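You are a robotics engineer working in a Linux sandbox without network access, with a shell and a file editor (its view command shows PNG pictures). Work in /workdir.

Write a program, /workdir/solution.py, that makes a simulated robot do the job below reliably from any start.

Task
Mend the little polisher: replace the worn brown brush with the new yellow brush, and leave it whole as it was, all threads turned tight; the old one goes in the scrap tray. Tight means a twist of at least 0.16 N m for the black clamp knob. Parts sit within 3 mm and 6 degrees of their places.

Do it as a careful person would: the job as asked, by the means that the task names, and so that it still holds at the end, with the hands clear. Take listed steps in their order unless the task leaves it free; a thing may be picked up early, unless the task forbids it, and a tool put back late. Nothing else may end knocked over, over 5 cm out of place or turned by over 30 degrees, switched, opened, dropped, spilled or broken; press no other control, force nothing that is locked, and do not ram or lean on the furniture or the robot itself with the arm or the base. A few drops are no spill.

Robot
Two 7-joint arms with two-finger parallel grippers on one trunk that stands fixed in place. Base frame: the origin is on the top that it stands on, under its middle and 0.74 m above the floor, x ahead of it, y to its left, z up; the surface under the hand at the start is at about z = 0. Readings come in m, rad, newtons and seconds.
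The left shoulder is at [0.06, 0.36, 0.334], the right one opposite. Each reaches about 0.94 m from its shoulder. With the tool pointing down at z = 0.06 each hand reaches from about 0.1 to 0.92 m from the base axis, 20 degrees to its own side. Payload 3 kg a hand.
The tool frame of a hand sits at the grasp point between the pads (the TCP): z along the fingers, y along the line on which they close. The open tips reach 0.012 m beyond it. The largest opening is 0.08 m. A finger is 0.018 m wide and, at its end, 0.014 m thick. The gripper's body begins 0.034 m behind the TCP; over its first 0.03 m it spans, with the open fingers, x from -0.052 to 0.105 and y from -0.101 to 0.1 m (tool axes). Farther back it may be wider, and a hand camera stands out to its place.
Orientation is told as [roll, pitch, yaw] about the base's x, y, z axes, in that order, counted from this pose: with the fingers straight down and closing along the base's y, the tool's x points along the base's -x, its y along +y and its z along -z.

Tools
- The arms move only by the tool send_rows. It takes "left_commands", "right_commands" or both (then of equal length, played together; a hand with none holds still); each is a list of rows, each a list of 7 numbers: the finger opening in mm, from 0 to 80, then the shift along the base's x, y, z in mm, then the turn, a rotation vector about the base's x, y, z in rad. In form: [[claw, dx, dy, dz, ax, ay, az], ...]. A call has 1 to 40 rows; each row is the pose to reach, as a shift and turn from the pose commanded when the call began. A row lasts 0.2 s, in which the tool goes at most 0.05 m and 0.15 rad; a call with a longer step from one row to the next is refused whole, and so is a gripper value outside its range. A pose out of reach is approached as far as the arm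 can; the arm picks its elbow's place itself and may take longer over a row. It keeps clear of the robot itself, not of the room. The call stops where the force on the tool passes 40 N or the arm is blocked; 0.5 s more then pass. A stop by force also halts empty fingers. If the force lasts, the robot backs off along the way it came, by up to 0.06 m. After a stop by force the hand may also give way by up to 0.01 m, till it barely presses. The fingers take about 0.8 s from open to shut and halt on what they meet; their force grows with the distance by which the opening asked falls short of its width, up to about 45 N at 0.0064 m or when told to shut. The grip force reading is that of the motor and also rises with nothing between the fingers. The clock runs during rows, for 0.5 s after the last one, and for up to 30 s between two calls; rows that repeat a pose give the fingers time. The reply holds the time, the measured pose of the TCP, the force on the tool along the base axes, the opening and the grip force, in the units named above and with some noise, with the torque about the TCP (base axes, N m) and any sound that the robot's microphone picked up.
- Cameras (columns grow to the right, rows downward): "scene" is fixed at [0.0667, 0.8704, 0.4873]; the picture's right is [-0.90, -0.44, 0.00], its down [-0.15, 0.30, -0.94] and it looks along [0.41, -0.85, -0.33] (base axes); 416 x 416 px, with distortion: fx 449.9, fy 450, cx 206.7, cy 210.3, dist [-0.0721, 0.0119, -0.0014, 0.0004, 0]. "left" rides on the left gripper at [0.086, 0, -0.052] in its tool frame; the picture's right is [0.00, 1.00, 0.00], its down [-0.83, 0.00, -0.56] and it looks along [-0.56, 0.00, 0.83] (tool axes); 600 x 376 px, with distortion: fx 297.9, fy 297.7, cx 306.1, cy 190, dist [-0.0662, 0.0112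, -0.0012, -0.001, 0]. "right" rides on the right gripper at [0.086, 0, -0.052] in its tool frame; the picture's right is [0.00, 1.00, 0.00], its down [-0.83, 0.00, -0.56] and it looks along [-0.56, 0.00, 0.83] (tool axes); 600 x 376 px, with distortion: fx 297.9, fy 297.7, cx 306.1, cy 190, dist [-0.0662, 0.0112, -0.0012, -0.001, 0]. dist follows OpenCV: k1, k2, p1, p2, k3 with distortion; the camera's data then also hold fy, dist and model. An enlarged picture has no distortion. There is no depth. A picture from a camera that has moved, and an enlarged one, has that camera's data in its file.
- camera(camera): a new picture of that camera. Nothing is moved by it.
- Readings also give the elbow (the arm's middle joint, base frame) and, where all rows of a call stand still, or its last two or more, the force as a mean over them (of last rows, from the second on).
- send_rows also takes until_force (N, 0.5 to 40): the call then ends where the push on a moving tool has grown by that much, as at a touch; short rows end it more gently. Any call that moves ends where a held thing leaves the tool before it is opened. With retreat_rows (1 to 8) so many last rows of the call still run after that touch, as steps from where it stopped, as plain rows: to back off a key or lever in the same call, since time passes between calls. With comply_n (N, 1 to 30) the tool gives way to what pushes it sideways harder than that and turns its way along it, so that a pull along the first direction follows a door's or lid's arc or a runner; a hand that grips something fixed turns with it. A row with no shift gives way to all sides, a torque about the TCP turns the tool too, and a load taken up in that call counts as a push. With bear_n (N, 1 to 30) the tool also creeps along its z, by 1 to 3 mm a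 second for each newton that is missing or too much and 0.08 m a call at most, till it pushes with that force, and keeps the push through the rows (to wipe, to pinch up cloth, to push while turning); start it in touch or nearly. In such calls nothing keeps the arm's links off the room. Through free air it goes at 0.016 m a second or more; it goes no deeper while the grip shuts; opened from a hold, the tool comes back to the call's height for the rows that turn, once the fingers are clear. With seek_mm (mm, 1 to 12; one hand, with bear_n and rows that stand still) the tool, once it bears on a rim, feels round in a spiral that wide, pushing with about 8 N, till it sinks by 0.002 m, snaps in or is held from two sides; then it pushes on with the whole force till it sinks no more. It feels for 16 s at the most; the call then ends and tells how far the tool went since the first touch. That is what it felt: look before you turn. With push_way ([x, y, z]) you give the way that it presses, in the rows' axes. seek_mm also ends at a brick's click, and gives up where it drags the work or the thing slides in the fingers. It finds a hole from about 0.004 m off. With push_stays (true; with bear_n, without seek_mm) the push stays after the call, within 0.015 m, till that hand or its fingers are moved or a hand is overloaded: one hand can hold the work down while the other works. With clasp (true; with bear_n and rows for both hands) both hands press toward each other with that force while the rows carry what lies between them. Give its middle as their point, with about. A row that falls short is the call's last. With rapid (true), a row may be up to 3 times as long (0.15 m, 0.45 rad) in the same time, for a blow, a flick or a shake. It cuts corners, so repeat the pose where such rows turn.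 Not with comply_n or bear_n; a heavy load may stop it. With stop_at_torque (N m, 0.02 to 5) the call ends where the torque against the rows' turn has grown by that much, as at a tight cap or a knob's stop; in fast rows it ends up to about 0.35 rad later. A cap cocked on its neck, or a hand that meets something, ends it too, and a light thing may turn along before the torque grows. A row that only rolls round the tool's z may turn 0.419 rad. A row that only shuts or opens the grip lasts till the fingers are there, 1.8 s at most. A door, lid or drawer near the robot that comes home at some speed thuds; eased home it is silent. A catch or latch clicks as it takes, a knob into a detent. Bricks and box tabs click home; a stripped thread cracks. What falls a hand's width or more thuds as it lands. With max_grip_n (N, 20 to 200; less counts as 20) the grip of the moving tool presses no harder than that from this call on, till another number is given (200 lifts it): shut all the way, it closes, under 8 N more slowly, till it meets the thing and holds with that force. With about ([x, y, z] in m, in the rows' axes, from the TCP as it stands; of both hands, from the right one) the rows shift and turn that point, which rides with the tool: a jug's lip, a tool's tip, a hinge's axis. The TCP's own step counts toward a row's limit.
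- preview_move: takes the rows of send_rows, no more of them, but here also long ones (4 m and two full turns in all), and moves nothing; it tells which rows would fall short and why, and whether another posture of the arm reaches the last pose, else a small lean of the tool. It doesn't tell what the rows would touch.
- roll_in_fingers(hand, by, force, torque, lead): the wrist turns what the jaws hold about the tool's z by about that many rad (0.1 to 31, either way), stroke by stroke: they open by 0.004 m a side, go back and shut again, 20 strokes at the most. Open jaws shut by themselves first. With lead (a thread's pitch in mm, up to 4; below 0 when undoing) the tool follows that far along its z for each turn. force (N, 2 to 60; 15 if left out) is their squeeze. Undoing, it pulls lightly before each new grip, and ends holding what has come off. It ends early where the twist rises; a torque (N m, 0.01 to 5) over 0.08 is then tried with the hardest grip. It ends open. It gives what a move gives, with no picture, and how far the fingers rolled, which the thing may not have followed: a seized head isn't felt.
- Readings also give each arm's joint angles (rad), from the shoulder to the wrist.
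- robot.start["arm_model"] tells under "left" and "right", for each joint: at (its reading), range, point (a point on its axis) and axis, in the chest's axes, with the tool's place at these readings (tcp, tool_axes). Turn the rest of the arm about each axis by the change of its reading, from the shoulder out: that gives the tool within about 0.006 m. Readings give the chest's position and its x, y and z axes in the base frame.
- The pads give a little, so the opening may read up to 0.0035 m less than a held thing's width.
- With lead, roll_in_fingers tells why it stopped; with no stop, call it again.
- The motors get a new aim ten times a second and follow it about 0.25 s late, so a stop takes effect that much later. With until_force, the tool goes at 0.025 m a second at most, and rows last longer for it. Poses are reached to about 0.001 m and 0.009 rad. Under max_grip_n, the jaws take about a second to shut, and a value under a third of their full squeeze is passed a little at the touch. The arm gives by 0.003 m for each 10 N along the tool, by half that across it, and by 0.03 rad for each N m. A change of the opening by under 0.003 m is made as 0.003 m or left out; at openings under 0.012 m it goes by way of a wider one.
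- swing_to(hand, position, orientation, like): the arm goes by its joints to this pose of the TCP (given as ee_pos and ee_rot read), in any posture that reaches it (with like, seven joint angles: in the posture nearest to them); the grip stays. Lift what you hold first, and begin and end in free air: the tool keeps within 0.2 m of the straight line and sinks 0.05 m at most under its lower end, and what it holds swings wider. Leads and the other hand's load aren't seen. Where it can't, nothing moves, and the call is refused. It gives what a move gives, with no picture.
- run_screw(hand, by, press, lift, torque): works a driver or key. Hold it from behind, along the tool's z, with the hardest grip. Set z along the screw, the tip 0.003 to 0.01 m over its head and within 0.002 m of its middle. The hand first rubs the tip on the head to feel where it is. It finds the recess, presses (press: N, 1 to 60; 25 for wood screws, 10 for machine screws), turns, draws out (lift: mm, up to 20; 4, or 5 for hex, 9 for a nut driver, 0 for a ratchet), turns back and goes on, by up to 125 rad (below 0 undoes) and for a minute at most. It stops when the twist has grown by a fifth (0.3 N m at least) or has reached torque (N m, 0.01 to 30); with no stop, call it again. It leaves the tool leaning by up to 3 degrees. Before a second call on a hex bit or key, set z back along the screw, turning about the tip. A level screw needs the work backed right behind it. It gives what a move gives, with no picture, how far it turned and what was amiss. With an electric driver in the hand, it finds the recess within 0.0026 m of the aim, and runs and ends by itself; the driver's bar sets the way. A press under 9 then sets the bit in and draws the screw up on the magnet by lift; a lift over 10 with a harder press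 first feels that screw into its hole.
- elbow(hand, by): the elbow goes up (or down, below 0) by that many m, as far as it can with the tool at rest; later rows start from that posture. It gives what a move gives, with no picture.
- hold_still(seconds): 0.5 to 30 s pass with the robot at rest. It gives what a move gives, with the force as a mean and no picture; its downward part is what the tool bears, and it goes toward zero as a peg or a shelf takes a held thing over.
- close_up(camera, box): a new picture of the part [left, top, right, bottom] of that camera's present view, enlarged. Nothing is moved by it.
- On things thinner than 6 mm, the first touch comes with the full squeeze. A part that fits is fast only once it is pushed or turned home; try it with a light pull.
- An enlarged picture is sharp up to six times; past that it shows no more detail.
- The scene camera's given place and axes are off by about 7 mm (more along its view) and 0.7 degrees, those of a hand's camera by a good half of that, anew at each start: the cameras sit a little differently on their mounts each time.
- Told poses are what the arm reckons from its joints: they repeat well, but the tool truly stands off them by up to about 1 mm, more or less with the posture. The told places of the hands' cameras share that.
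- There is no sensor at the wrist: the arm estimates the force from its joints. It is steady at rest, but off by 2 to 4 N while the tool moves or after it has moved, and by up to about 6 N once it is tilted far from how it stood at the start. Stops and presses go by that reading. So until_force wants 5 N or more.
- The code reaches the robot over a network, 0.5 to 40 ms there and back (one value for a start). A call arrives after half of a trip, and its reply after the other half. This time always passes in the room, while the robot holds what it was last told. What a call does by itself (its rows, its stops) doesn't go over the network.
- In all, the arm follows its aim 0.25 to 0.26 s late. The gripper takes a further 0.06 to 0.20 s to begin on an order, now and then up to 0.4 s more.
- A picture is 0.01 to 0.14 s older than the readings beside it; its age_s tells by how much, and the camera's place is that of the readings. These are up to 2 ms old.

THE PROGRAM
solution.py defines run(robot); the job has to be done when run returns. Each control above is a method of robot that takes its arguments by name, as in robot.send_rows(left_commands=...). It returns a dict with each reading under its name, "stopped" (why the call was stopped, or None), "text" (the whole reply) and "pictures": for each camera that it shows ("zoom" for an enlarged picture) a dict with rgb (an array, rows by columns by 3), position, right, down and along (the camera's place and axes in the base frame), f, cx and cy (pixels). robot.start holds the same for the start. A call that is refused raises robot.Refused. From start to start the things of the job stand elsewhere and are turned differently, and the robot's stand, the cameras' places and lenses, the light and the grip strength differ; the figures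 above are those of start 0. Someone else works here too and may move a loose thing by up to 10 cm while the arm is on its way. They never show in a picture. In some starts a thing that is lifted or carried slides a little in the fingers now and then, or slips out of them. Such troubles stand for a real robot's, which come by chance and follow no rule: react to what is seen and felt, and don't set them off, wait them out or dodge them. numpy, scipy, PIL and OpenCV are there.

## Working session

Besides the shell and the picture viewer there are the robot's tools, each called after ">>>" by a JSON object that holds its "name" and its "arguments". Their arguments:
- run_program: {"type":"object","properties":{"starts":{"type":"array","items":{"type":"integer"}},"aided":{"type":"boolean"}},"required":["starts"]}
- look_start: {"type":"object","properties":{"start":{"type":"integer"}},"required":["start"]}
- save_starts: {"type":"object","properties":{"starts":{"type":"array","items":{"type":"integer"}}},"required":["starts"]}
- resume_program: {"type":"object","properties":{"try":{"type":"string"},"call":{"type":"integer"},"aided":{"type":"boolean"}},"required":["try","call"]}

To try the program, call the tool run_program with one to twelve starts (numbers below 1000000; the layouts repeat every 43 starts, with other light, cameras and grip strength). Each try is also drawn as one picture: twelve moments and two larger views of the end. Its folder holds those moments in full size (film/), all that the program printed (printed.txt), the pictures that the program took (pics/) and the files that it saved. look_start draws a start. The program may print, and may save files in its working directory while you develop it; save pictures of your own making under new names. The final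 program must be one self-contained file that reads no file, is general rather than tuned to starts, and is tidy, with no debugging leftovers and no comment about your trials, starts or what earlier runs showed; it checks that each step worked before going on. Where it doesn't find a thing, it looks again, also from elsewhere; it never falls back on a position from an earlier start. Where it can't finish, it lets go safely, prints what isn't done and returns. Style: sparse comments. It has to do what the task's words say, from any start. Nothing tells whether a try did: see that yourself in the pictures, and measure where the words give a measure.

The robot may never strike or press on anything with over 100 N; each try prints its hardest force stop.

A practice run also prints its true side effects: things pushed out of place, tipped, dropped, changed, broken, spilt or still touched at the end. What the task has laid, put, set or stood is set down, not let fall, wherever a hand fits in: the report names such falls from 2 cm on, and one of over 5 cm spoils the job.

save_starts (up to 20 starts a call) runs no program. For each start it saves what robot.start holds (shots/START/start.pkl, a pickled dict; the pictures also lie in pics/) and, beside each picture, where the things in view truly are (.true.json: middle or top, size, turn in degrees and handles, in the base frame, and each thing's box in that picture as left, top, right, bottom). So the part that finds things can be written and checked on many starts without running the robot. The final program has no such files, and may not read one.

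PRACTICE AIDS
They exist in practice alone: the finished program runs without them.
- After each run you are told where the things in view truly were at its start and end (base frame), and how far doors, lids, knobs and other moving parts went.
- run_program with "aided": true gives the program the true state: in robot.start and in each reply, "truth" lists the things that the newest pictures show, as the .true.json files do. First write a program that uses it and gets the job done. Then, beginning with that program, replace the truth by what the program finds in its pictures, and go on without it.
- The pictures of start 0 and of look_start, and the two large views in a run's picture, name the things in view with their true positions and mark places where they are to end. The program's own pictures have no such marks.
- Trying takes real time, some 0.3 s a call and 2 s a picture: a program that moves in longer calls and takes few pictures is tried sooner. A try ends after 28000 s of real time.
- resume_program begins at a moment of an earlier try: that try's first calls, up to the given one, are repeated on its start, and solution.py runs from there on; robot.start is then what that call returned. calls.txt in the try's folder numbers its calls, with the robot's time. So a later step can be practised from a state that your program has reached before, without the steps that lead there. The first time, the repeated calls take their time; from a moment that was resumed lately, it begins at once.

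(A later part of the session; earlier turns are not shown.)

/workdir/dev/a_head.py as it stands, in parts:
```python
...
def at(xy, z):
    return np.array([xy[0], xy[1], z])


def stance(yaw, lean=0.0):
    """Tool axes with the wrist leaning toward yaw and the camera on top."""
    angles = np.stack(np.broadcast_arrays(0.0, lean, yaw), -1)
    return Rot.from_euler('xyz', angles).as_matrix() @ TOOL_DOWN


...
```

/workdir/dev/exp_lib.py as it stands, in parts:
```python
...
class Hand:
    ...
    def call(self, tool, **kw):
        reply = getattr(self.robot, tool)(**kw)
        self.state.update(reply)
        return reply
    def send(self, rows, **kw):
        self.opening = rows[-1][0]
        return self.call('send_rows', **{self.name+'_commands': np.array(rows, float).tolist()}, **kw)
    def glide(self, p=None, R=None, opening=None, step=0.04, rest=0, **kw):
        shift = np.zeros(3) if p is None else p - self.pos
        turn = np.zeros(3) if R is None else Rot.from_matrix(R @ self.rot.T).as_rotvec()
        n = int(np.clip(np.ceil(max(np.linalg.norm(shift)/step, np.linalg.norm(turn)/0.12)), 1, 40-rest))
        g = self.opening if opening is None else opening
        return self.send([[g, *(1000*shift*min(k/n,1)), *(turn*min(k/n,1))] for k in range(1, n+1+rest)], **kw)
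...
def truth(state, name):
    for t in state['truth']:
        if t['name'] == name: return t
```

View /tmp/m.png

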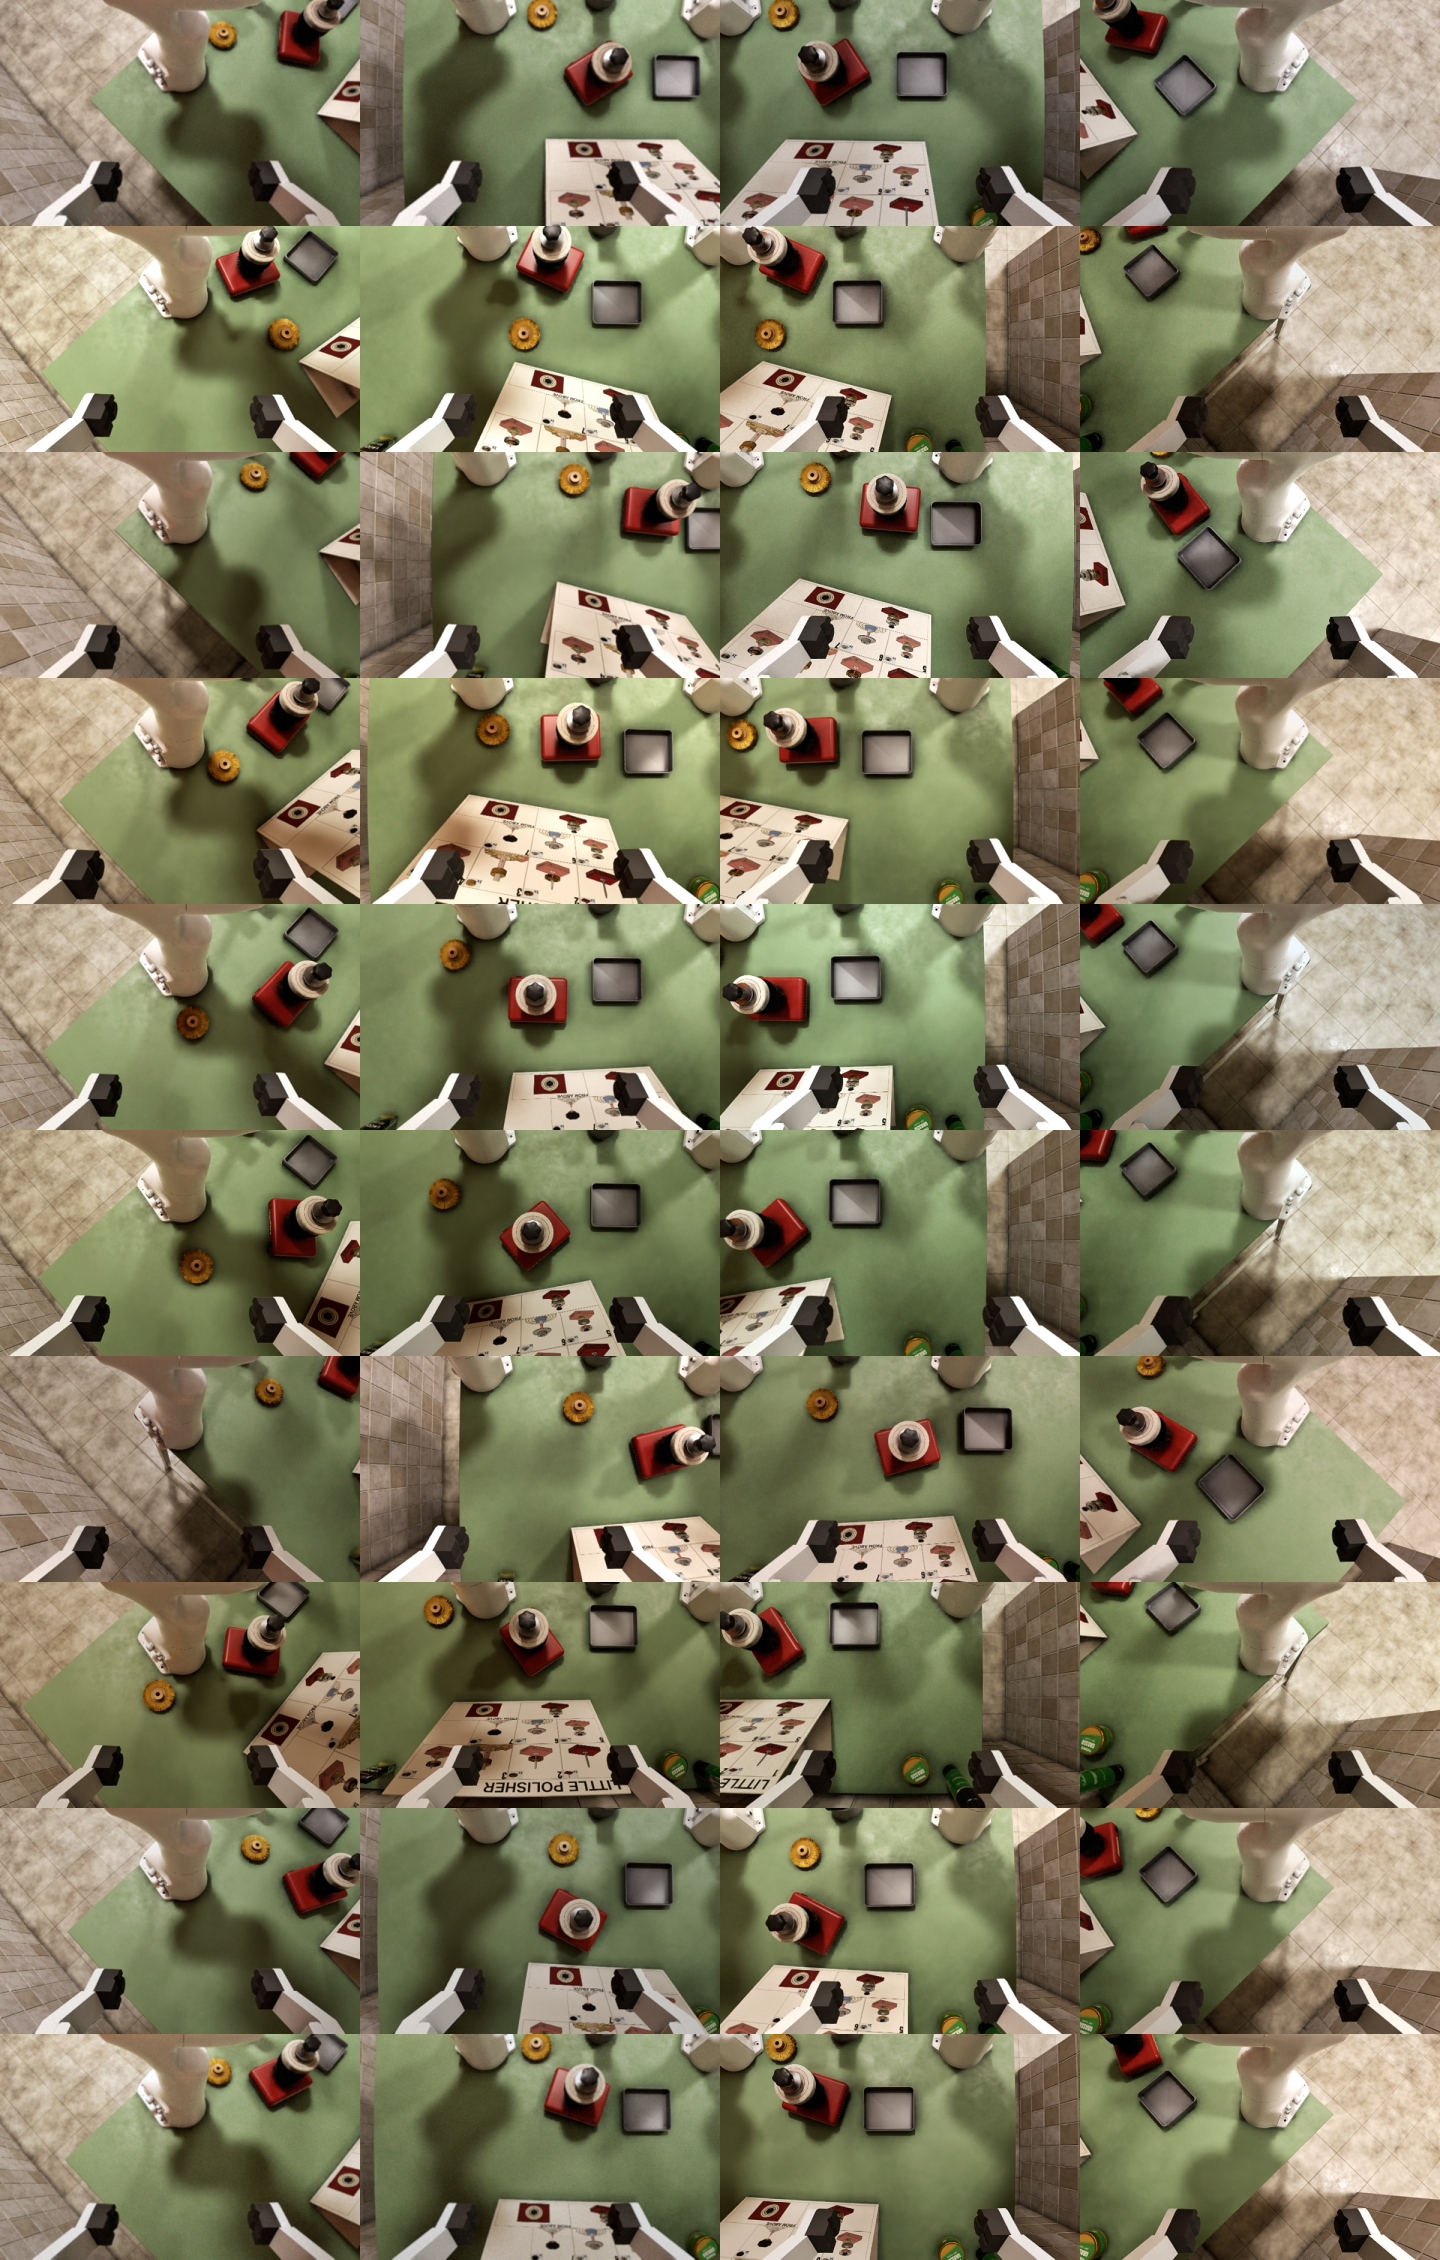

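```bash
cd /workdir; cat runs/007_start0/calls.txt | cut -c1-200; tail -40 runs/007_start0/solution.py | head -60; cat runs/007_start0/printed.txt | cut -c1-420
```

```text
1 2.9 s send_rows
2 5.8 s send_rows
3 6.9 s send_rows
4 6.9 s camera
5 8.2 s send_rows
6 8.2 s camera
7 71.2 s roll_in_fingers
8 71.2 s camera
9 134.4 s roll_in_fingers
10 134.4 s camera
11 197.4 s roll_in_fingers
12 197.5 s camera
13 216.9 s roll_in_fingers
14 216.9 s camera
15 216.9 s close_up
        rep = s.upd(s.r.send_rows(**{h+'_commands': [[float(x) for x in r] for r in rows]}, **kw))
        s.grip[h] = rows[-1][0]
        return rep
    def move(s, h, p=None, R=None, grip=None, step=0.04, astep=0.12, hold=0, **kw):
        g = s.grip[h] if grip is None else grip
        d = np.zeros(3) if p is None else np.array(p) - s.pos(h)
        w = np.zeros(3) if R is None else Rot.from_matrix(R @ s.R(h).T).as_rotvec()
        n = max(1, int(np.ceil(max(np.linalg.norm(d)/step, np.linalg.norm(w)/astep))))
        if n + hold > 40:
            s.move(h, s.pos(h)+d/2, Rot.from_rotvec(w/2).as_matrix() @ s.R(h), grip, step, astep, 0, **kw)
            return s.move(h, p, R, grip, step, astep, hold, **kw)
        rows = [[g, *(d*1000*k/n), *(w*k/n)] for k in range(1, n+1)]
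        rows += [rows[-1]]*hold
        return s.rows(h, rows, **kw)
    def show(s, h, tag=''):
        st = s.st
        print(tag, 't=%.1f' % st['time_s'], h, 'p', np.round(s.pos(h), 4), 'r', st[h+'_ee_rot'], 'F', st[h+'_wrist_force'], 'M', st[h+'_moment'], 'w', st[h+'_width'], 'gf', st[h+'_grasp_force'], 'stop', st.get('stopped'), 'q', st[h+'_joint angles'])
    def truth(s, name):
        T = s.st['truth']
        if isinstance(T, dict): T = T['things']
        for t in T:
            if t['name'] == name: return t
def run(robot):
    b = Bot(robot)
    P = np.array(b.truth('little polisher')['centre']); P[2] = 0
    Z = np.array([0,0,1.])
    h = 'left'
    b.move('right', [0.30, -0.45, 0.42], down(0)); b.show('right')
    b.move(h, P+0.30*Z, down(-1.0)); b.show(h)
    b.move(h, P+0.21*Z, down(-1.0), grip=60); b.show(h)
    robot.camera(camera=h)
    b.move(h, P+0.173*Z, down(-1.0), step=0.01); b.show(h)
    robot.camera(camera=h)
    for i in range(4):
        r = b.upd(robot.roll_in_fingers(hand=h, by=-12, force=20, lead=-1.25)); b.show(h)
        print(r['text'].split('chest axes')[0][:300], '...', r['text'].split('chest axes')[1]); print({k:v for k,v in r.items() if not k.startswith(('left','right','chest','text','truth'))})
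        r = b.upd(robot.camera(camera=h))
        print(b.truth('black clamp knob'), b.truth('little polisher'))
        if b.st[h+'_grasp_force'] > 3: break
    robot.close_up(camera='scene', box=[265,170,350,255])
 t=2.9 right p [ 0.2995 -0.4499  0.4196] r [0.002, -0.002, 0.001] F [1.4, 0.2, -0.7] M [0.04, 0.24, -0.11] w 0.08 gf 0.0 stop None q [0.08, -1.054, -0.29, 2.639, -0.25, 1.538, -0.059]
 t=5.8 left p [ 0.2557 -0.0171  0.2999] r [0.005, 0.002, -1.002] F [1.1, -0.3, -0.4] M [0.05, 0.19, 0.03] w 0.08 gf 0.1 stop None q [0.525, -0.386, 0.548, 2.506, 0.23, 0.984, -0.091]
 t=6.9 left p [ 0.2561 -0.0169  0.2106] r [-0.004, 0.001, -1.001] F [0.6, -0.8, 1.6] M [0.18, 0.12, 0.08] w 0.0601 gf 0.0 stop None q [0.499, -0.206, 0.606, 2.613, 0.185, 0.707, -0.047]
 t=8.2 left p [ 0.2555 -0.0171  0.1719] r [-0.004, 0.001, -1.001] F [0.8, -0.7, 0.4] M [0.2, 0.24, 0.12] w 0.0601 gf 0.0 stop None q [0.475, -0.094, 0.63, 2.639, 0.108, 0.581, 0.012]
 t=71.2 left p [ 0.2563 -0.0178  0.1749] r [-0.016, 0.002, 0.751] F [1.8, -2.0, -1.0] M [0.21, 0.32, -0.03] w 0.0585 gf 0.1 stop None q [0.407, -0.113, 0.703, 2.646, 0.131, 0.571, 1.749]
time_s: 71.2
left_ee_pos: [0.2563, -0.0178, 0.1749]
left_ee_rot: [-0.016, 0.002, 0.751]
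left_wrist_force: [1.8, -2.0, -1.0]
left_mean force: [1.75, -1.91, -1.05]
left_moment: [0.21, 0.32, -0.03]
left_width: 0.0585
left_grasp_force: 0.1
left_joint angles: [0.407, -0.113, 0.703, 2.646, 0.131, 0.571, 1 ... : [[1.0, 0.0, 0.0], [0.0, 1.0, 0.0], [0.0, 0.0, 1.0]]
fingers rolled: -11.188
strokes: 6
{'stopped': None, 'time_s': 71.2, 'fingers rolled': -11.188, 'strokes': 6, 'pictures': {}}
{'name': 'black clamp knob', 'centre': [0.256, -0.017, 0.171], 'size': [0.039, 0.039, 0.02], 'yaw': -138.0, 'tilt': 0, 'foot_top_z': [0.161, 0.181]} {'name': 'little polisher', 'centre': [0.256, -0.017, 0.085], 'size': [0.17, 0.13, 0.17], 'yaw': -57.0, 'tilt': 0, 'foot_top_z': [0.0, 0.17]}
 t=134.4 left p [ 0.2567 -0.0178  0.1769] r [-0.002, -0.014, 0.184] F [1.2, -2.6, 0.3] M [0.5, 0.24, -0.05] w 0.0585 gf 0.0 stop None q [0.476, -0.11, 0.632, 2.639, 0.094, 0.588, 1.211]
time_s: 134.4
left_ee_pos: [0.2567, -0.0178, 0.1769]
left_ee_rot: [-0.002, -0.014, 0.184]
left_wrist_force: [1.2, -2.6, 0.3]
left_mean force: [1.34, -2.66, 0.35]
left_moment: [0.5, 0.24, -0.05]
left_width: 0.0585
left_grasp_force: 0.0
left_joint angles: [0.476, -0.11, 0.632, 2.639, 0.094, 0.588, 1.2 ... : [[1.0, 0.0, 0.0], [0.0, 1.0, 0.0], [0.0, 0.0, 1.0]]
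fingers rolled: -12.008
strokes: 5
{'stopped': None, 'time_s': 134.4, 'fingers rolled': -12.008, 'strokes': 5, 'pictures': {}}
{'name': 'black clamp knob', 'centre': [0.256, -0.017, 0.173], 'size': [0.039, 0.039, 0.02], 'yaw': -172.0, 'tilt': 0, 'foot_top_z': [0.163, 0.183]} {'name': 'little polisher', 'centre': [0.256, -0.017, 0.085], 'size': [0.17, 0.13, 0.17], 'yaw': -57.0, 'tilt': 0, 'foot_top_z': [0.0, 0.17]}
 t=197.4 left p [ 0.2566 -0.0178  0.1786] r [0.012, -0.009, -0.377] F [-0.6, -1.7, 1.3] M [0.13, 0.04, -0.14] w 0.0585 gf 0.0 stop None q [0.525, -0.108, 0.583, 2.632, 0.079, 0.602, 0.663]
time_s: 197.4
left_ee_pos: [0.2566, -0.0178, 0.1786]
left_ee_rot: [0.012, -0.009, -0.377]
left_wrist_force: [-0.6, -1.7, 1.3]
left_mean force: [-0.55, -1.7, 1.27]
left_moment: [0.13, 0.04, -0.14]
left_width: 0.0585
left_grasp_force: 0.0
left_joint angles: [0.525, -0.108, 0.583, 2.632, 0.079, 0.602,  ... : [[1.0, 0.0, 0.0], [0.0, 1.0, 0.0], [0.0, 0.0, 1.0]]
fingers rolled: -12.008
strokes: 5
{'stopped': None, 'time_s': 197.4, 'fingers rolled': -12.008, 'strokes': 5, 'pictures': {}}
{'name': 'black clamp knob', 'centre': [0.256, -0.017, 0.176], 'size': [0.039, 0.039, 0.02], 'yaw': 154.0, 'tilt': 0, 'foot_top_z': [0.166, 0.186]} {'name': 'little polisher', 'centre': [0.256, -0.017, 0.085], 'size': [0.17, 0.13, 0.17], 'yaw': -57.0, 'tilt': 0, 'foot_top_z': [0.0, 0.17]}
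 t=216.9 left p [ 0.2562 -0.0178  0.1839] r [0.004, -0.014, 0.672] F [0.1, -0.8, -0.7] M [0.22, 0.08, -0.16] w 0.0382 gf 17.9 stop it has come off its thread and is still held q [0.443, -0.131, 0.667, 2.627, 0.115, 0.627, 1.686]
time_s: 216.9
left_ee_pos: [0.2562, -0.0178, 0.1839]
left_ee_rot: [0.004, -0.014, 0.672]
left_wrist_force: [0.1, -0.8, -0.7]
left_moment: [0.22, 0.08, -0.16]
left_width: 0.0382
left_grasp_force: 17.9
left_joint angles: [0.443, -0.131, 0.667, 2.627, 0.115, 0.627, 1.686]
left_elbow: [0.0591, 0.304, 0. ... : [[1.0, 0.0, 0.0], [0.0, 1.0, 0.0], [0.0, 0.0, 1.0]]
fingers rolled: -4.189
strokes: 2
stopped: it has come off its thread and is still held
{'stopped': 'it has come off its thread and is still held', 'time_s': 216.9, 'fingers rolled': -4.189, 'strokes': 2, 'pictures': {}}
{'name': 'black clamp knob', 'centre': [0.256, -0.017, 0.181], 'size': [0.039, 0.039, 0.02], 'yaw': 34.0, 'tilt': 1, 'foot_top_z': [0.171, 0.191]} {'name': 'little polisher', 'centre': [0.256, -0.017, 0.085], 'size': [0.17, 0.13, 0.17], 'yaw': -57.0, 'tilt': 0, 'foot_top_z': [0.0, 0.17]}
```

```bash
cd /workdir; cat > dev/e9.py <<'E'
OFF = np.array([0.001, 0.0, 0])
def brief(hand, tag, r=None):
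    st = hand.state; h = hand.name
    print(tag, 't=%.0f' % st['time_s'], st[h+'_ee_pos'], st[h+'_ee_rot'], 'F', st[h+'_wrist_force'], 'M', st[h+'_moment'], 'w', st[h+'_width'], 'gf', st[h+'_grasp_force'], {k: v for k, v in (r or {}).items() if not k.startswith(('left','right','chest','text','truth','time','pict'))})
def kn(hand):
    hand.call('camera', camera=hand.name)
    t = truth(hand.state, 'black clamp knob'); p = truth(hand.state, 'little polisher')
    print('   knob', t['centre'], t['yaw'], t['tilt'], t['foot_top_z'], 'pol', p['centre'], p['yaw'])
def run(robot):
    st = dict(robot.start)
    L = Hand(robot, 'left', st); L.opening = 0
    P = np.array([0.256, -0.017, 0])
    L.glide(at(P, 0.20), stance(-0.2), max_grip_n=30); brief(L, 'up'); kn(L)
    L.glide(at(P + OFF, 0.19), stance(-0.2))
    r = L.glide(at(P + OFF, 0.172), stance(-0.2), step=0.002, until_force=5); brief(L, 'touch', r); kn(L)
    for i in range(6):
        r = L.call('roll_in_fingers', hand='left', by=14, force=20, lead=1.25, torque=0.3); brief(L, 'roll', r); kn(L)
        if r['stopped']: break
    print(r['text'].split('chest axes')[1][50:])
    L.opening = 60
    L.glide(at(L.pos, 0.25))
E
cat dev/a_head.py dev/b_kin.py dev/exp_lib.py dev/e9.py > solution.py
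```

```text
(no output)
```

>>> {"name": "resume_program", "arguments": {"try": "007_start0", "call": 14, "aided": true}}

```text
start 0: the program ran to its end; ended at 397 s after 12 calls; force stops 0; side effects: none; picture: runs/013_start0/film.png
truly, at the start (base frame, m): little polisher middle [0.256, -0.017, 0.085], turned -57.0 degrees; black shine brush middle [0.256, -0.017, 0.102], turned -57.0 degrees; cream buffing wheel middle [0.256, -0.017, 0.131], turned -57.0 degrees; steel flange middle [0.256, -0.017, 0.152], turned -57.0 degrees; black clamp knob middle [0.256, -0.017, 0.169], turned -57.0 degrees; worn brown brush middle [0.256, -0.017, 0.061], turned -57.0 degrees; scrap tray top [0.26, 0.235, 0.004], turned -90.0 degrees; polisher leaflet middle [0.554, 0.036, 0.133], turned -91.0 degrees; waterproofing spray can middle [0.71, 0.53, 0.095], turned -90.0 degrees
truly, at the end (base frame, m): little polisher middle [0.256, -0.017, 0.085], turned -57.0 degrees; new yellow brush middle [0.07, -0.185, 0.015], turned 70.0 degrees; black shine brush middle [0.256, -0.017, 0.102], turned -57.0 degrees; cream buffing wheel middle [0.256, -0.017, 0.131], turned -57.0 degrees; steel flange middle [0.256, -0.017, 0.152], turned -57.0 degrees; black clamp knob middle [0.256, -0.017, 0.169], turned 130.0 degrees; worn brown brush middle [0.256, -0.017, 0.061], turned -57.0 degrees; scrap tray top [0.26, 0.235, 0.004], turned -90.0 degrees; polisher leaflet middle [0.554, 0.036, 0.133], turned -91.0 degrees; scrap tray middle [0.26, 0.235, 0.011], turned -90.0 degrees
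up t=219 [0.2556, -0.0171, 0.2009] [-0.002, -0.003, -0.19] F [0.7, 0.5, -1.3] M [0.13, 0.2, -0.09] w 0.0382 gf 26.5 {}
   knob [0.255, -0.017, 0.198] -16.0 1 [0.188, 0.208] pol [0.256, -0.017, 0.085] -57.0
touch t=222 [0.2564, -0.0178, 0.179] [0.004, 0.002, -0.201] F [0.5, 0.6, -0.2] M [-0.04, 0.33, 0.12] w 0.0382 gf 26.5 {'stopped': "stopped in row 7 (left hand): the force on the tool changed by as much as was asked; the commanded pose now lies on the row's line, as far along as the tool got", 'stopped in row 7 (left hand)': "the force on the tool changed by as much as was asked; the commanded pose now lies on the row's line, as far along as the tool got"}
   knob [0.256, -0.017, 0.176] -16.0 0 [0.166, 0.186] pol [0.256, -0.017, 0.085] -57.0
roll t=276 [0.2563, -0.018, 0.1775] [-0.007, 0.002, -1.631] F [-0.2, -1.0, 0.5] M [0.23, 0.06, -0.02] w 0.0585 gf 0.0 {'stopped': None, 'fingers rolled': 13.998, 'strokes': 6}
   knob [0.256, -0.017, 0.174] -98.0 0 [0.164, 0.184] pol [0.256, -0.017, 0.085] -57.0
roll t=331 [0.2561, -0.0178, 0.1741] [-0.016, -0.014, -3.063] F [0.8, -0.6, 0.3] M [0.05, 0.16, 0.01] w 0.0585 gf 0.0 {'stopped': None, 'fingers rolled': 13.998, 'strokes': 6}
   knob [0.256, -0.017, 0.171] 179.0 0 [0.161, 0.181] pol [0.256, -0.017, 0.085] -57.0
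roll t=396 [0.2569, -0.0178, 0.1703] [-0.018, -0.007, 3.059] F [-0.4, 0.0, -1.0] M [-0.03, -0.01, -0.02] w 0.0585 gf 0.0 {'stopped': 'the twist at the wrist rose to the torque asked for', 'fingers rolled': 13.142, 'strokes': 6}
   knob [0.256, -0.017, 0.169] 130.0 0 [0.159, 0.179] pol [0.256, -0.017, 0.085] -57.0
0]]
fingers rolled: 13.142
strokes: 6
stopped: the twist at the wrist rose to the torque asked for
```

```bash
cd /workdir; cat runs/013_start0/calls.txt | tail -8; cat > dev/e10.py <<'E'
def kn(hand):
    hand.call('camera', camera=hand.name)
    t = truth(hand.state, 'black clamp knob'); p = truth(hand.state, 'little polisher'); f = truth(hand.state, 'steel flange')
    return 'knob %s %s fl %s pol %s %s' % (t['yaw'], t['foot_top_z'][0], f['yaw'], p['centre'][:2], p['yaw'])
def run(robot):
    st = dict(robot.start)
    L = Hand(robot, 'left', st)
    print(st['left_ee_pos'], st['left_joint angles'])
    L.send([[0, 0,0,0,0,0,0]]*5, max_grip_n=200)
    print(st['left_moment'], st['left_grasp_force'], kn(L))
    for i in range(24):
        r = L.send([[0, 0,0,0,0,0,-0.02*(1 if i < 6 else 2)]]*2)
        extra = {k: v for k, v in r.items() if not k.startswith(('left','right','chest','text','truth','time','pict')) and v}
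        print(st['left_ee_rot'][2], st['left_moment'][2], st['left_width'], kn(L), extra)
    L.send([[60, 0,0,0,0,0,0]]*4)
    L.glide(at(L.pos, 0.25))
E
cat dev/a_head.py dev/b_kin.py dev/exp_lib.py dev/e10.py > solution.py
```

```text
19 221.7 s camera
20 275.8 s roll_in_fingers
21 275.8 s camera
22 331.4 s roll_in_fingers
23 331.4 s camera
24 396.2 s roll_in_fingers
25 396.2 s camera
26 397.1 s send_rows
```

>>> {"name": "resume_program", "arguments": {"try": "013_start0", "call": 25, "aided": true}}

```text
start 0: the program ran to its end; ended at 423 s after 52 calls; force stops 0; side effects: none; picture: runs/014_start0/film.png
truly, at the start (base frame, m): little polisher middle [0.256, -0.017, 0.085], turned -57.0 degrees; black shine brush middle [0.256, -0.017, 0.102], turned -57.0 degrees; cream buffing wheel middle [0.256, -0.017, 0.131], turned -57.0 degrees; steel flange middle [0.256, -0.017, 0.152], turned -57.0 degrees; black clamp knob middle [0.256, -0.017, 0.169], turned -57.0 degrees; worn brown brush middle [0.256, -0.017, 0.061], turned -57.0 degrees; scrap tray top [0.26, 0.235, 0.004], turned -90.0 degrees; polisher leaflet middle [0.554, 0.036, 0.133], turned -91.0 degrees; waterproofing spray can middle [0.71, 0.53, 0.095], turned -90.0 degrees
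truly, at the end (base frame, m): little polisher middle [0.256, -0.017, 0.085], turned -57.0 degrees; new yellow brush middle [0.07, -0.185, 0.015], turned 70.0 degrees; black shine brush middle [0.256, -0.017, 0.102], turned -57.0 degrees; cream buffing wheel middle [0.256, -0.017, 0.131], turned -57.0 degrees; steel flange middle [0.256, -0.017, 0.152], turned -57.0 degrees; black clamp knob middle [0.256, -0.017, 0.169], turned 126.0 degrees; worn brown brush middle [0.256, -0.017, 0.061], turned -57.0 degrees; scrap tray top [0.26, 0.235, 0.004], turned -90.0 degrees; polisher leaflet middle [0.554, 0.036, 0.133], turned -91.0 degrees; scrap tray middle [0.26, 0.235, 0.011], turned -90.0 degrees
[0.2571, -0.018, 0.1702] [0.675, -0.07, 0.421, 2.625, 0.044, 0.599, -2.164]
[-0.06, 0.02, -0.02] 44.6 knob 130.0 0.159 fl -57.0 pol [0.256, -0.017] -57.0
3.049 0.23 0.0371 knob 129.0 0.159 fl -57.0 pol [0.256, -0.017] -57.0 {}
3.03 0.27 0.0371 knob 128.0 0.159 fl -57.0 pol [0.256, -0.017] -57.0 {}
3.011 0.26 0.0371 knob 127.0 0.159 fl -57.0 pol [0.256, -0.017] -57.0 {}
2.993 0.22 0.0371 knob 126.0 0.159 fl -57.0 pol [0.256, -0.017] -57.0 {}
2.979 0.57 0.0371 knob 126.0 0.159 fl -57.0 pol [0.256, -0.017] -57.0 {}
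2.967 0.73 0.0371 knob 126.0 0.159 fl -57.0 pol [0.256, -0.017] -57.0 {}
2.93 1.0 0.0371 knob 126.0 0.159 fl -57.0 pol [0.256, -0.017] -57.0 {}
2.885 0.77 0.0374 knob 126.0 0.159 fl -57.0 pol [0.256, -0.017] -57.0 {}
2.845 0.74 0.0378 knob 126.0 0.159 fl -57.0 pol [0.256, -0.017] -57.0 {}
2.799 0.71 0.0378 knob 126.0 0.159 fl -57.0 pol [0.256, -0.017] -57.0 {}
2.754 0.63 0.0378 knob 126.0 0.159 fl -57.0 pol [0.256, -0.017] -57.0 {}
2.719 0.54 0.0378 knob 126.0 0.159 fl -57.0 pol [0.256, -0.017] -57.0 {}
2.674 0.52 0.0378 knob 126.0 0.159 fl -57.0 pol [0.256, -0.017] -57.0 {}
2.634 0.52 0.0378 knob 126.0 0.159 fl -57.0 pol [0.256, -0.017] -57.0 {}
2.587 0.39 0.0378 knob 126.0 0.159 fl -57.0 pol [0.256, -0.017] -57.0 {}
2.543 0.2 0.0374 knob 126.0 0.159 fl -57.0 pol [0.256, -0.017] -57.0 {}
2.506 0.27 0.0371 knob 126.0 0.159 fl -57.0 pol [0.256, -0.017] -57.0 {}
2.475 0.55 0.0371 knob 126.0 0.159 fl -57.0 pol [0.256, -0.017] -57.0 {}
2.445 0.77 0.0371 knob 126.0 0.159 fl -57.0 pol [0.256, -0.017] -57.0 {}
2.41 0.97 0.0371 knob 126.0 0.159 fl -57.0 pol [0.256, -0.017] -57.0 {}
2.365 0.74 0.0374 knob 126.0 0.159 fl -57.0 pol [0.256, -0.017] -57.0 {}
2.327 0.72 0.0378 knob 126.0 0.159 fl -57.0 pol [0.256, -0.017] -57.0 {}
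2.281 0.59 0.0378 knob 126.0 0.159 fl -57.0 pol [0.256, -0.017] -57.0 {}
2.241 0.56 0.0378 knob 126.0 0.159 fl -57.0 pol [0.256, -0.017] -57.0 {}
```

```bash
cd /workdir; cat runs/014_start0/printed.txt | cut -c1-200 | head -12
```

```text
[0.2571, -0.018, 0.1702] [0.675, -0.07, 0.421, 2.625, 0.044, 0.599, -2.164]
[-0.06, 0.02, -0.02] 44.6 knob 130.0 0.159 fl -57.0 pol [0.256, -0.017] -57.0
3.049 0.23 0.0371 knob 129.0 0.159 fl -57.0 pol [0.256, -0.017] -57.0 {}
3.03 0.27 0.0371 knob 128.0 0.159 fl -57.0 pol [0.256, -0.017] -57.0 {}
3.011 0.26 0.0371 knob 127.0 0.159 fl -57.0 pol [0.256, -0.017] -57.0 {}
2.993 0.22 0.0371 knob 126.0 0.159 fl -57.0 pol [0.256, -0.017] -57.0 {}
2.979 0.57 0.0371 knob 126.0 0.159 fl -57.0 pol [0.256, -0.017] -57.0 {}
2.967 0.73 0.0371 knob 126.0 0.159 fl -57.0 pol [0.256, -0.017] -57.0 {}
2.93 1.0 0.0371 knob 126.0 0.159 fl -57.0 pol [0.256, -0.017] -57.0 {}
2.885 0.77 0.0374 knob 126.0 0.159 fl -57.0 pol [0.256, -0.017] -57.0 {}
2.845 0.74 0.0378 knob 126.0 0.159 fl -57.0 pol [0.256, -0.017] -57.0 {}
2.799 0.71 0.0378 knob 126.0 0.159 fl -57.0 pol [0.256, -0.017] -57.0 {}
```

```bash
cd /workdir; ls runs/009_start0/pics/*.png runs/010_start0/pics/*.png | xargs -n1 basename | tr '\n' ' '; cat dev/e6.py | head -60
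```

```text
020_left.png 022_left.png 028_left.png 029_zoom.png 034_left.png 036_left.png 037_zoom.png 041_zoom.png 045_left.png 046_zoom.png 052_left.png 053_zoom.png 058_left.png 060_left.png 061_zoom.png 065_zoom.png 068_left.png 069_zoom.png 076_left.png 077_zoom.png 081_left.png 083_left.png 084_zoom.png 089_zoom.png 092_left.png 093_zoom.png 100_left.png 101_zoom.png 105_left.png 107_left.png 108_zoom.png 113_zoom.png 116_left.png 117_zoom.png 123_left.png 124_zoom.png 128_left.png 131_left.png 132_zoom.png 136_zoom.png 139_left.png 140_zoom.png 147_left.png 148_zoom.png 151_left.png 152_zoom.png 153_zoom.png 116_left.png 117_zoom.png 126_left.png 127_zoom.png 134_left.png 135_zoom.png 140_left.png 141_zoom.png 147_left.png 148_zoom.png 158_left.png 159_zoom.png 166_left.png 167_zoom.png 171_left.png 172_zoom.png 174_left.png 175_zoom.png 178_zoom.png def run(robot):
    st = dict(robot.start)
    L = Hand(robot, 'left', st)
    P = np.array([0.256, -0.017])
    yaw = -1.1; R = stance(yaw, LEAN)
    def lift(tag):
        for k in range(12):
            z = L.pos[2]
            if z > 0.22: break
            L.glide(at(P, z+(0.01 if k<4 else 0.03)), R, step=0.005, until_force=12); L.show(tag)
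            if st['stopped']: break
    for name, under, foot, spot, y2 in (('brass spacer', 0.075, 0.075, [0.28,0.38], -0.1), ('worn brown brush', 0.064, 0.046-0.004, [0.26,0.235], -0.6)):
        print('---', name)
        if name != 'brass spacer':
            L.swing(at(P, TRAVEL), R); L.show('hover')
            L.glide(at(P, TRAVEL), R, opening=55, rest=2); L.show('hover')
            L.glide(at(P, 0.19), R); L.look([206,226,406,376])
            L.glide(at(P, under+0.02), R, step=0.01, until_force=8); L.show('near')
            L.glide(at(P, under+0.012), R, step=0.002, until_force=5); L.show('touch')
            L.glide(at(P, under+0.015), R, rest=2); L.show('back')
        L.glide(opening=0, rest=3, max_grip_n=30); L.show('shut')
        L.look([206,226,406,376])
        lift('lift')
        if st['stopped']:
            L.look([206,226,406,376])
            L.glide(opening=55, rest=3)
            L.glide(at(P, under+0.015-(0.002 if name=='brass spacer' else 0)), R, step=0.005, until_force=5); L.show('again')
            L.glide(opening=0, rest=3, max_grip_n=30); L.show('shut')
            lift('lift2')
            if st['stopped']: return
        L.glide(at(P, TRAVEL), R)
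        L.look([206,226,406,376]); print(truth(st, name))
        R2 = stance(y2, LEAN)
        L.swing(at(spot, TRAVEL), R2); L.show('swung')
        L.glide(at(spot, under+0.015-foot+0.006), R2); L.show()
        L.glide(at(spot, under+0.015-foot-0.004), R2, step=0.002, until_force=5); L.show('touch')
        L.glide(opening=55, rest=3); L.glide(at(spot, 0.08)); L.look([206,176,406,326]); print(truth(st, name)); L.glide(at(spot, TRAVEL))
    L.swing(at(P, TRAVEL), R); L.show('hover')
    L.glide(at(P, 0.19), R); L.look([206,226,406,376])
    L.glide(at(P, 0.19)+0.07*heading(yaw), R); L.look([206,76,406,226])
    L.glide(at(P, TRAVEL), R)
    L.swing(at([0.3,0.2], 0.3), R)
    L.call('close_up', camera='scene', box=[255,185,355,285])
```

```bash
cd /workdir; python3 - <<'E'
import cv2,glob,numpy as np
fs=sorted(glob.glob('runs/009_start0/pics/*zoom.png'))[:15]+sorted(glob.glob('runs/010_start0/pics/*zoom.png'))[:8]
ims=[]
for f in fs:
    im=cv2.imread(f); print(f,im.shape,end='; ')
    im=cv2.resize(im,(400,300),interpolation=cv2.INTER_AREA); cv2.putText(im,f[6:8]+' '+f[-12:-9],(3,18),0,0.6,(0,255,255),2); ims.append(im)
while len(ims)%4: ims.append(ims[0]*0)
cv2.imwrite('/tmp/m.png',np.vstack([np.hstack(ims[i:i+4]) for i in range(0,len(ims),4)]))
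E
```

```text
runs/009_start0/pics/029_zoom.png (377, 600, 3); runs/009_start0/pics/037_zoom.png (377, 600, 3); runs/009_start0/pics/041_zoom.png (416, 416, 3); runs/009_start0/pics/046_zoom.png (377, 600, 3); runs/009_start0/pics/053_zoom.png (377, 600, 3); runs/009_start0/pics/061_zoom.png (377, 600, 3); runs/009_start0/pics/065_zoom.png (416, 416, 3); runs/009_start0/pics/069_zoom.png (377, 600, 3); runs/009_start0/pics/077_zoom.png (377, 600, 3); runs/009_start0/pics/084_zoom.png (377, 600, 3); runs/009_start0/pics/089_zoom.png (416, 416, 3); runs/009_start0/pics/093_zoom.png (377, 600, 3); runs/009_start0/pics/101_zoom.png (377, 600, 3); runs/009_start0/pics/108_zoom.png (377, 600, 3); runs/009_start0/pics/113_zoom.png (416, 416, 3); runs/010_start0/pics/117_zoom.png (377, 600, 3); runs/010_start0/pics/127_zoom.png (377, 600, 3); runs/010_start0/pics/135_zoom.png (377, 600, 3); runs/010_start0/pics/141_zoom.png (377, 600, 3); runs/010_start0/pics/148_zoom.png (377, 600, 3); runs/010_start0/pics/159_zoom.png (377, 600, 3); runs/010_start0/pics/167_zoom.png (377, 600, 3); runs/010_start0/pics/172_zoom.png (377, 600, 3); 
```

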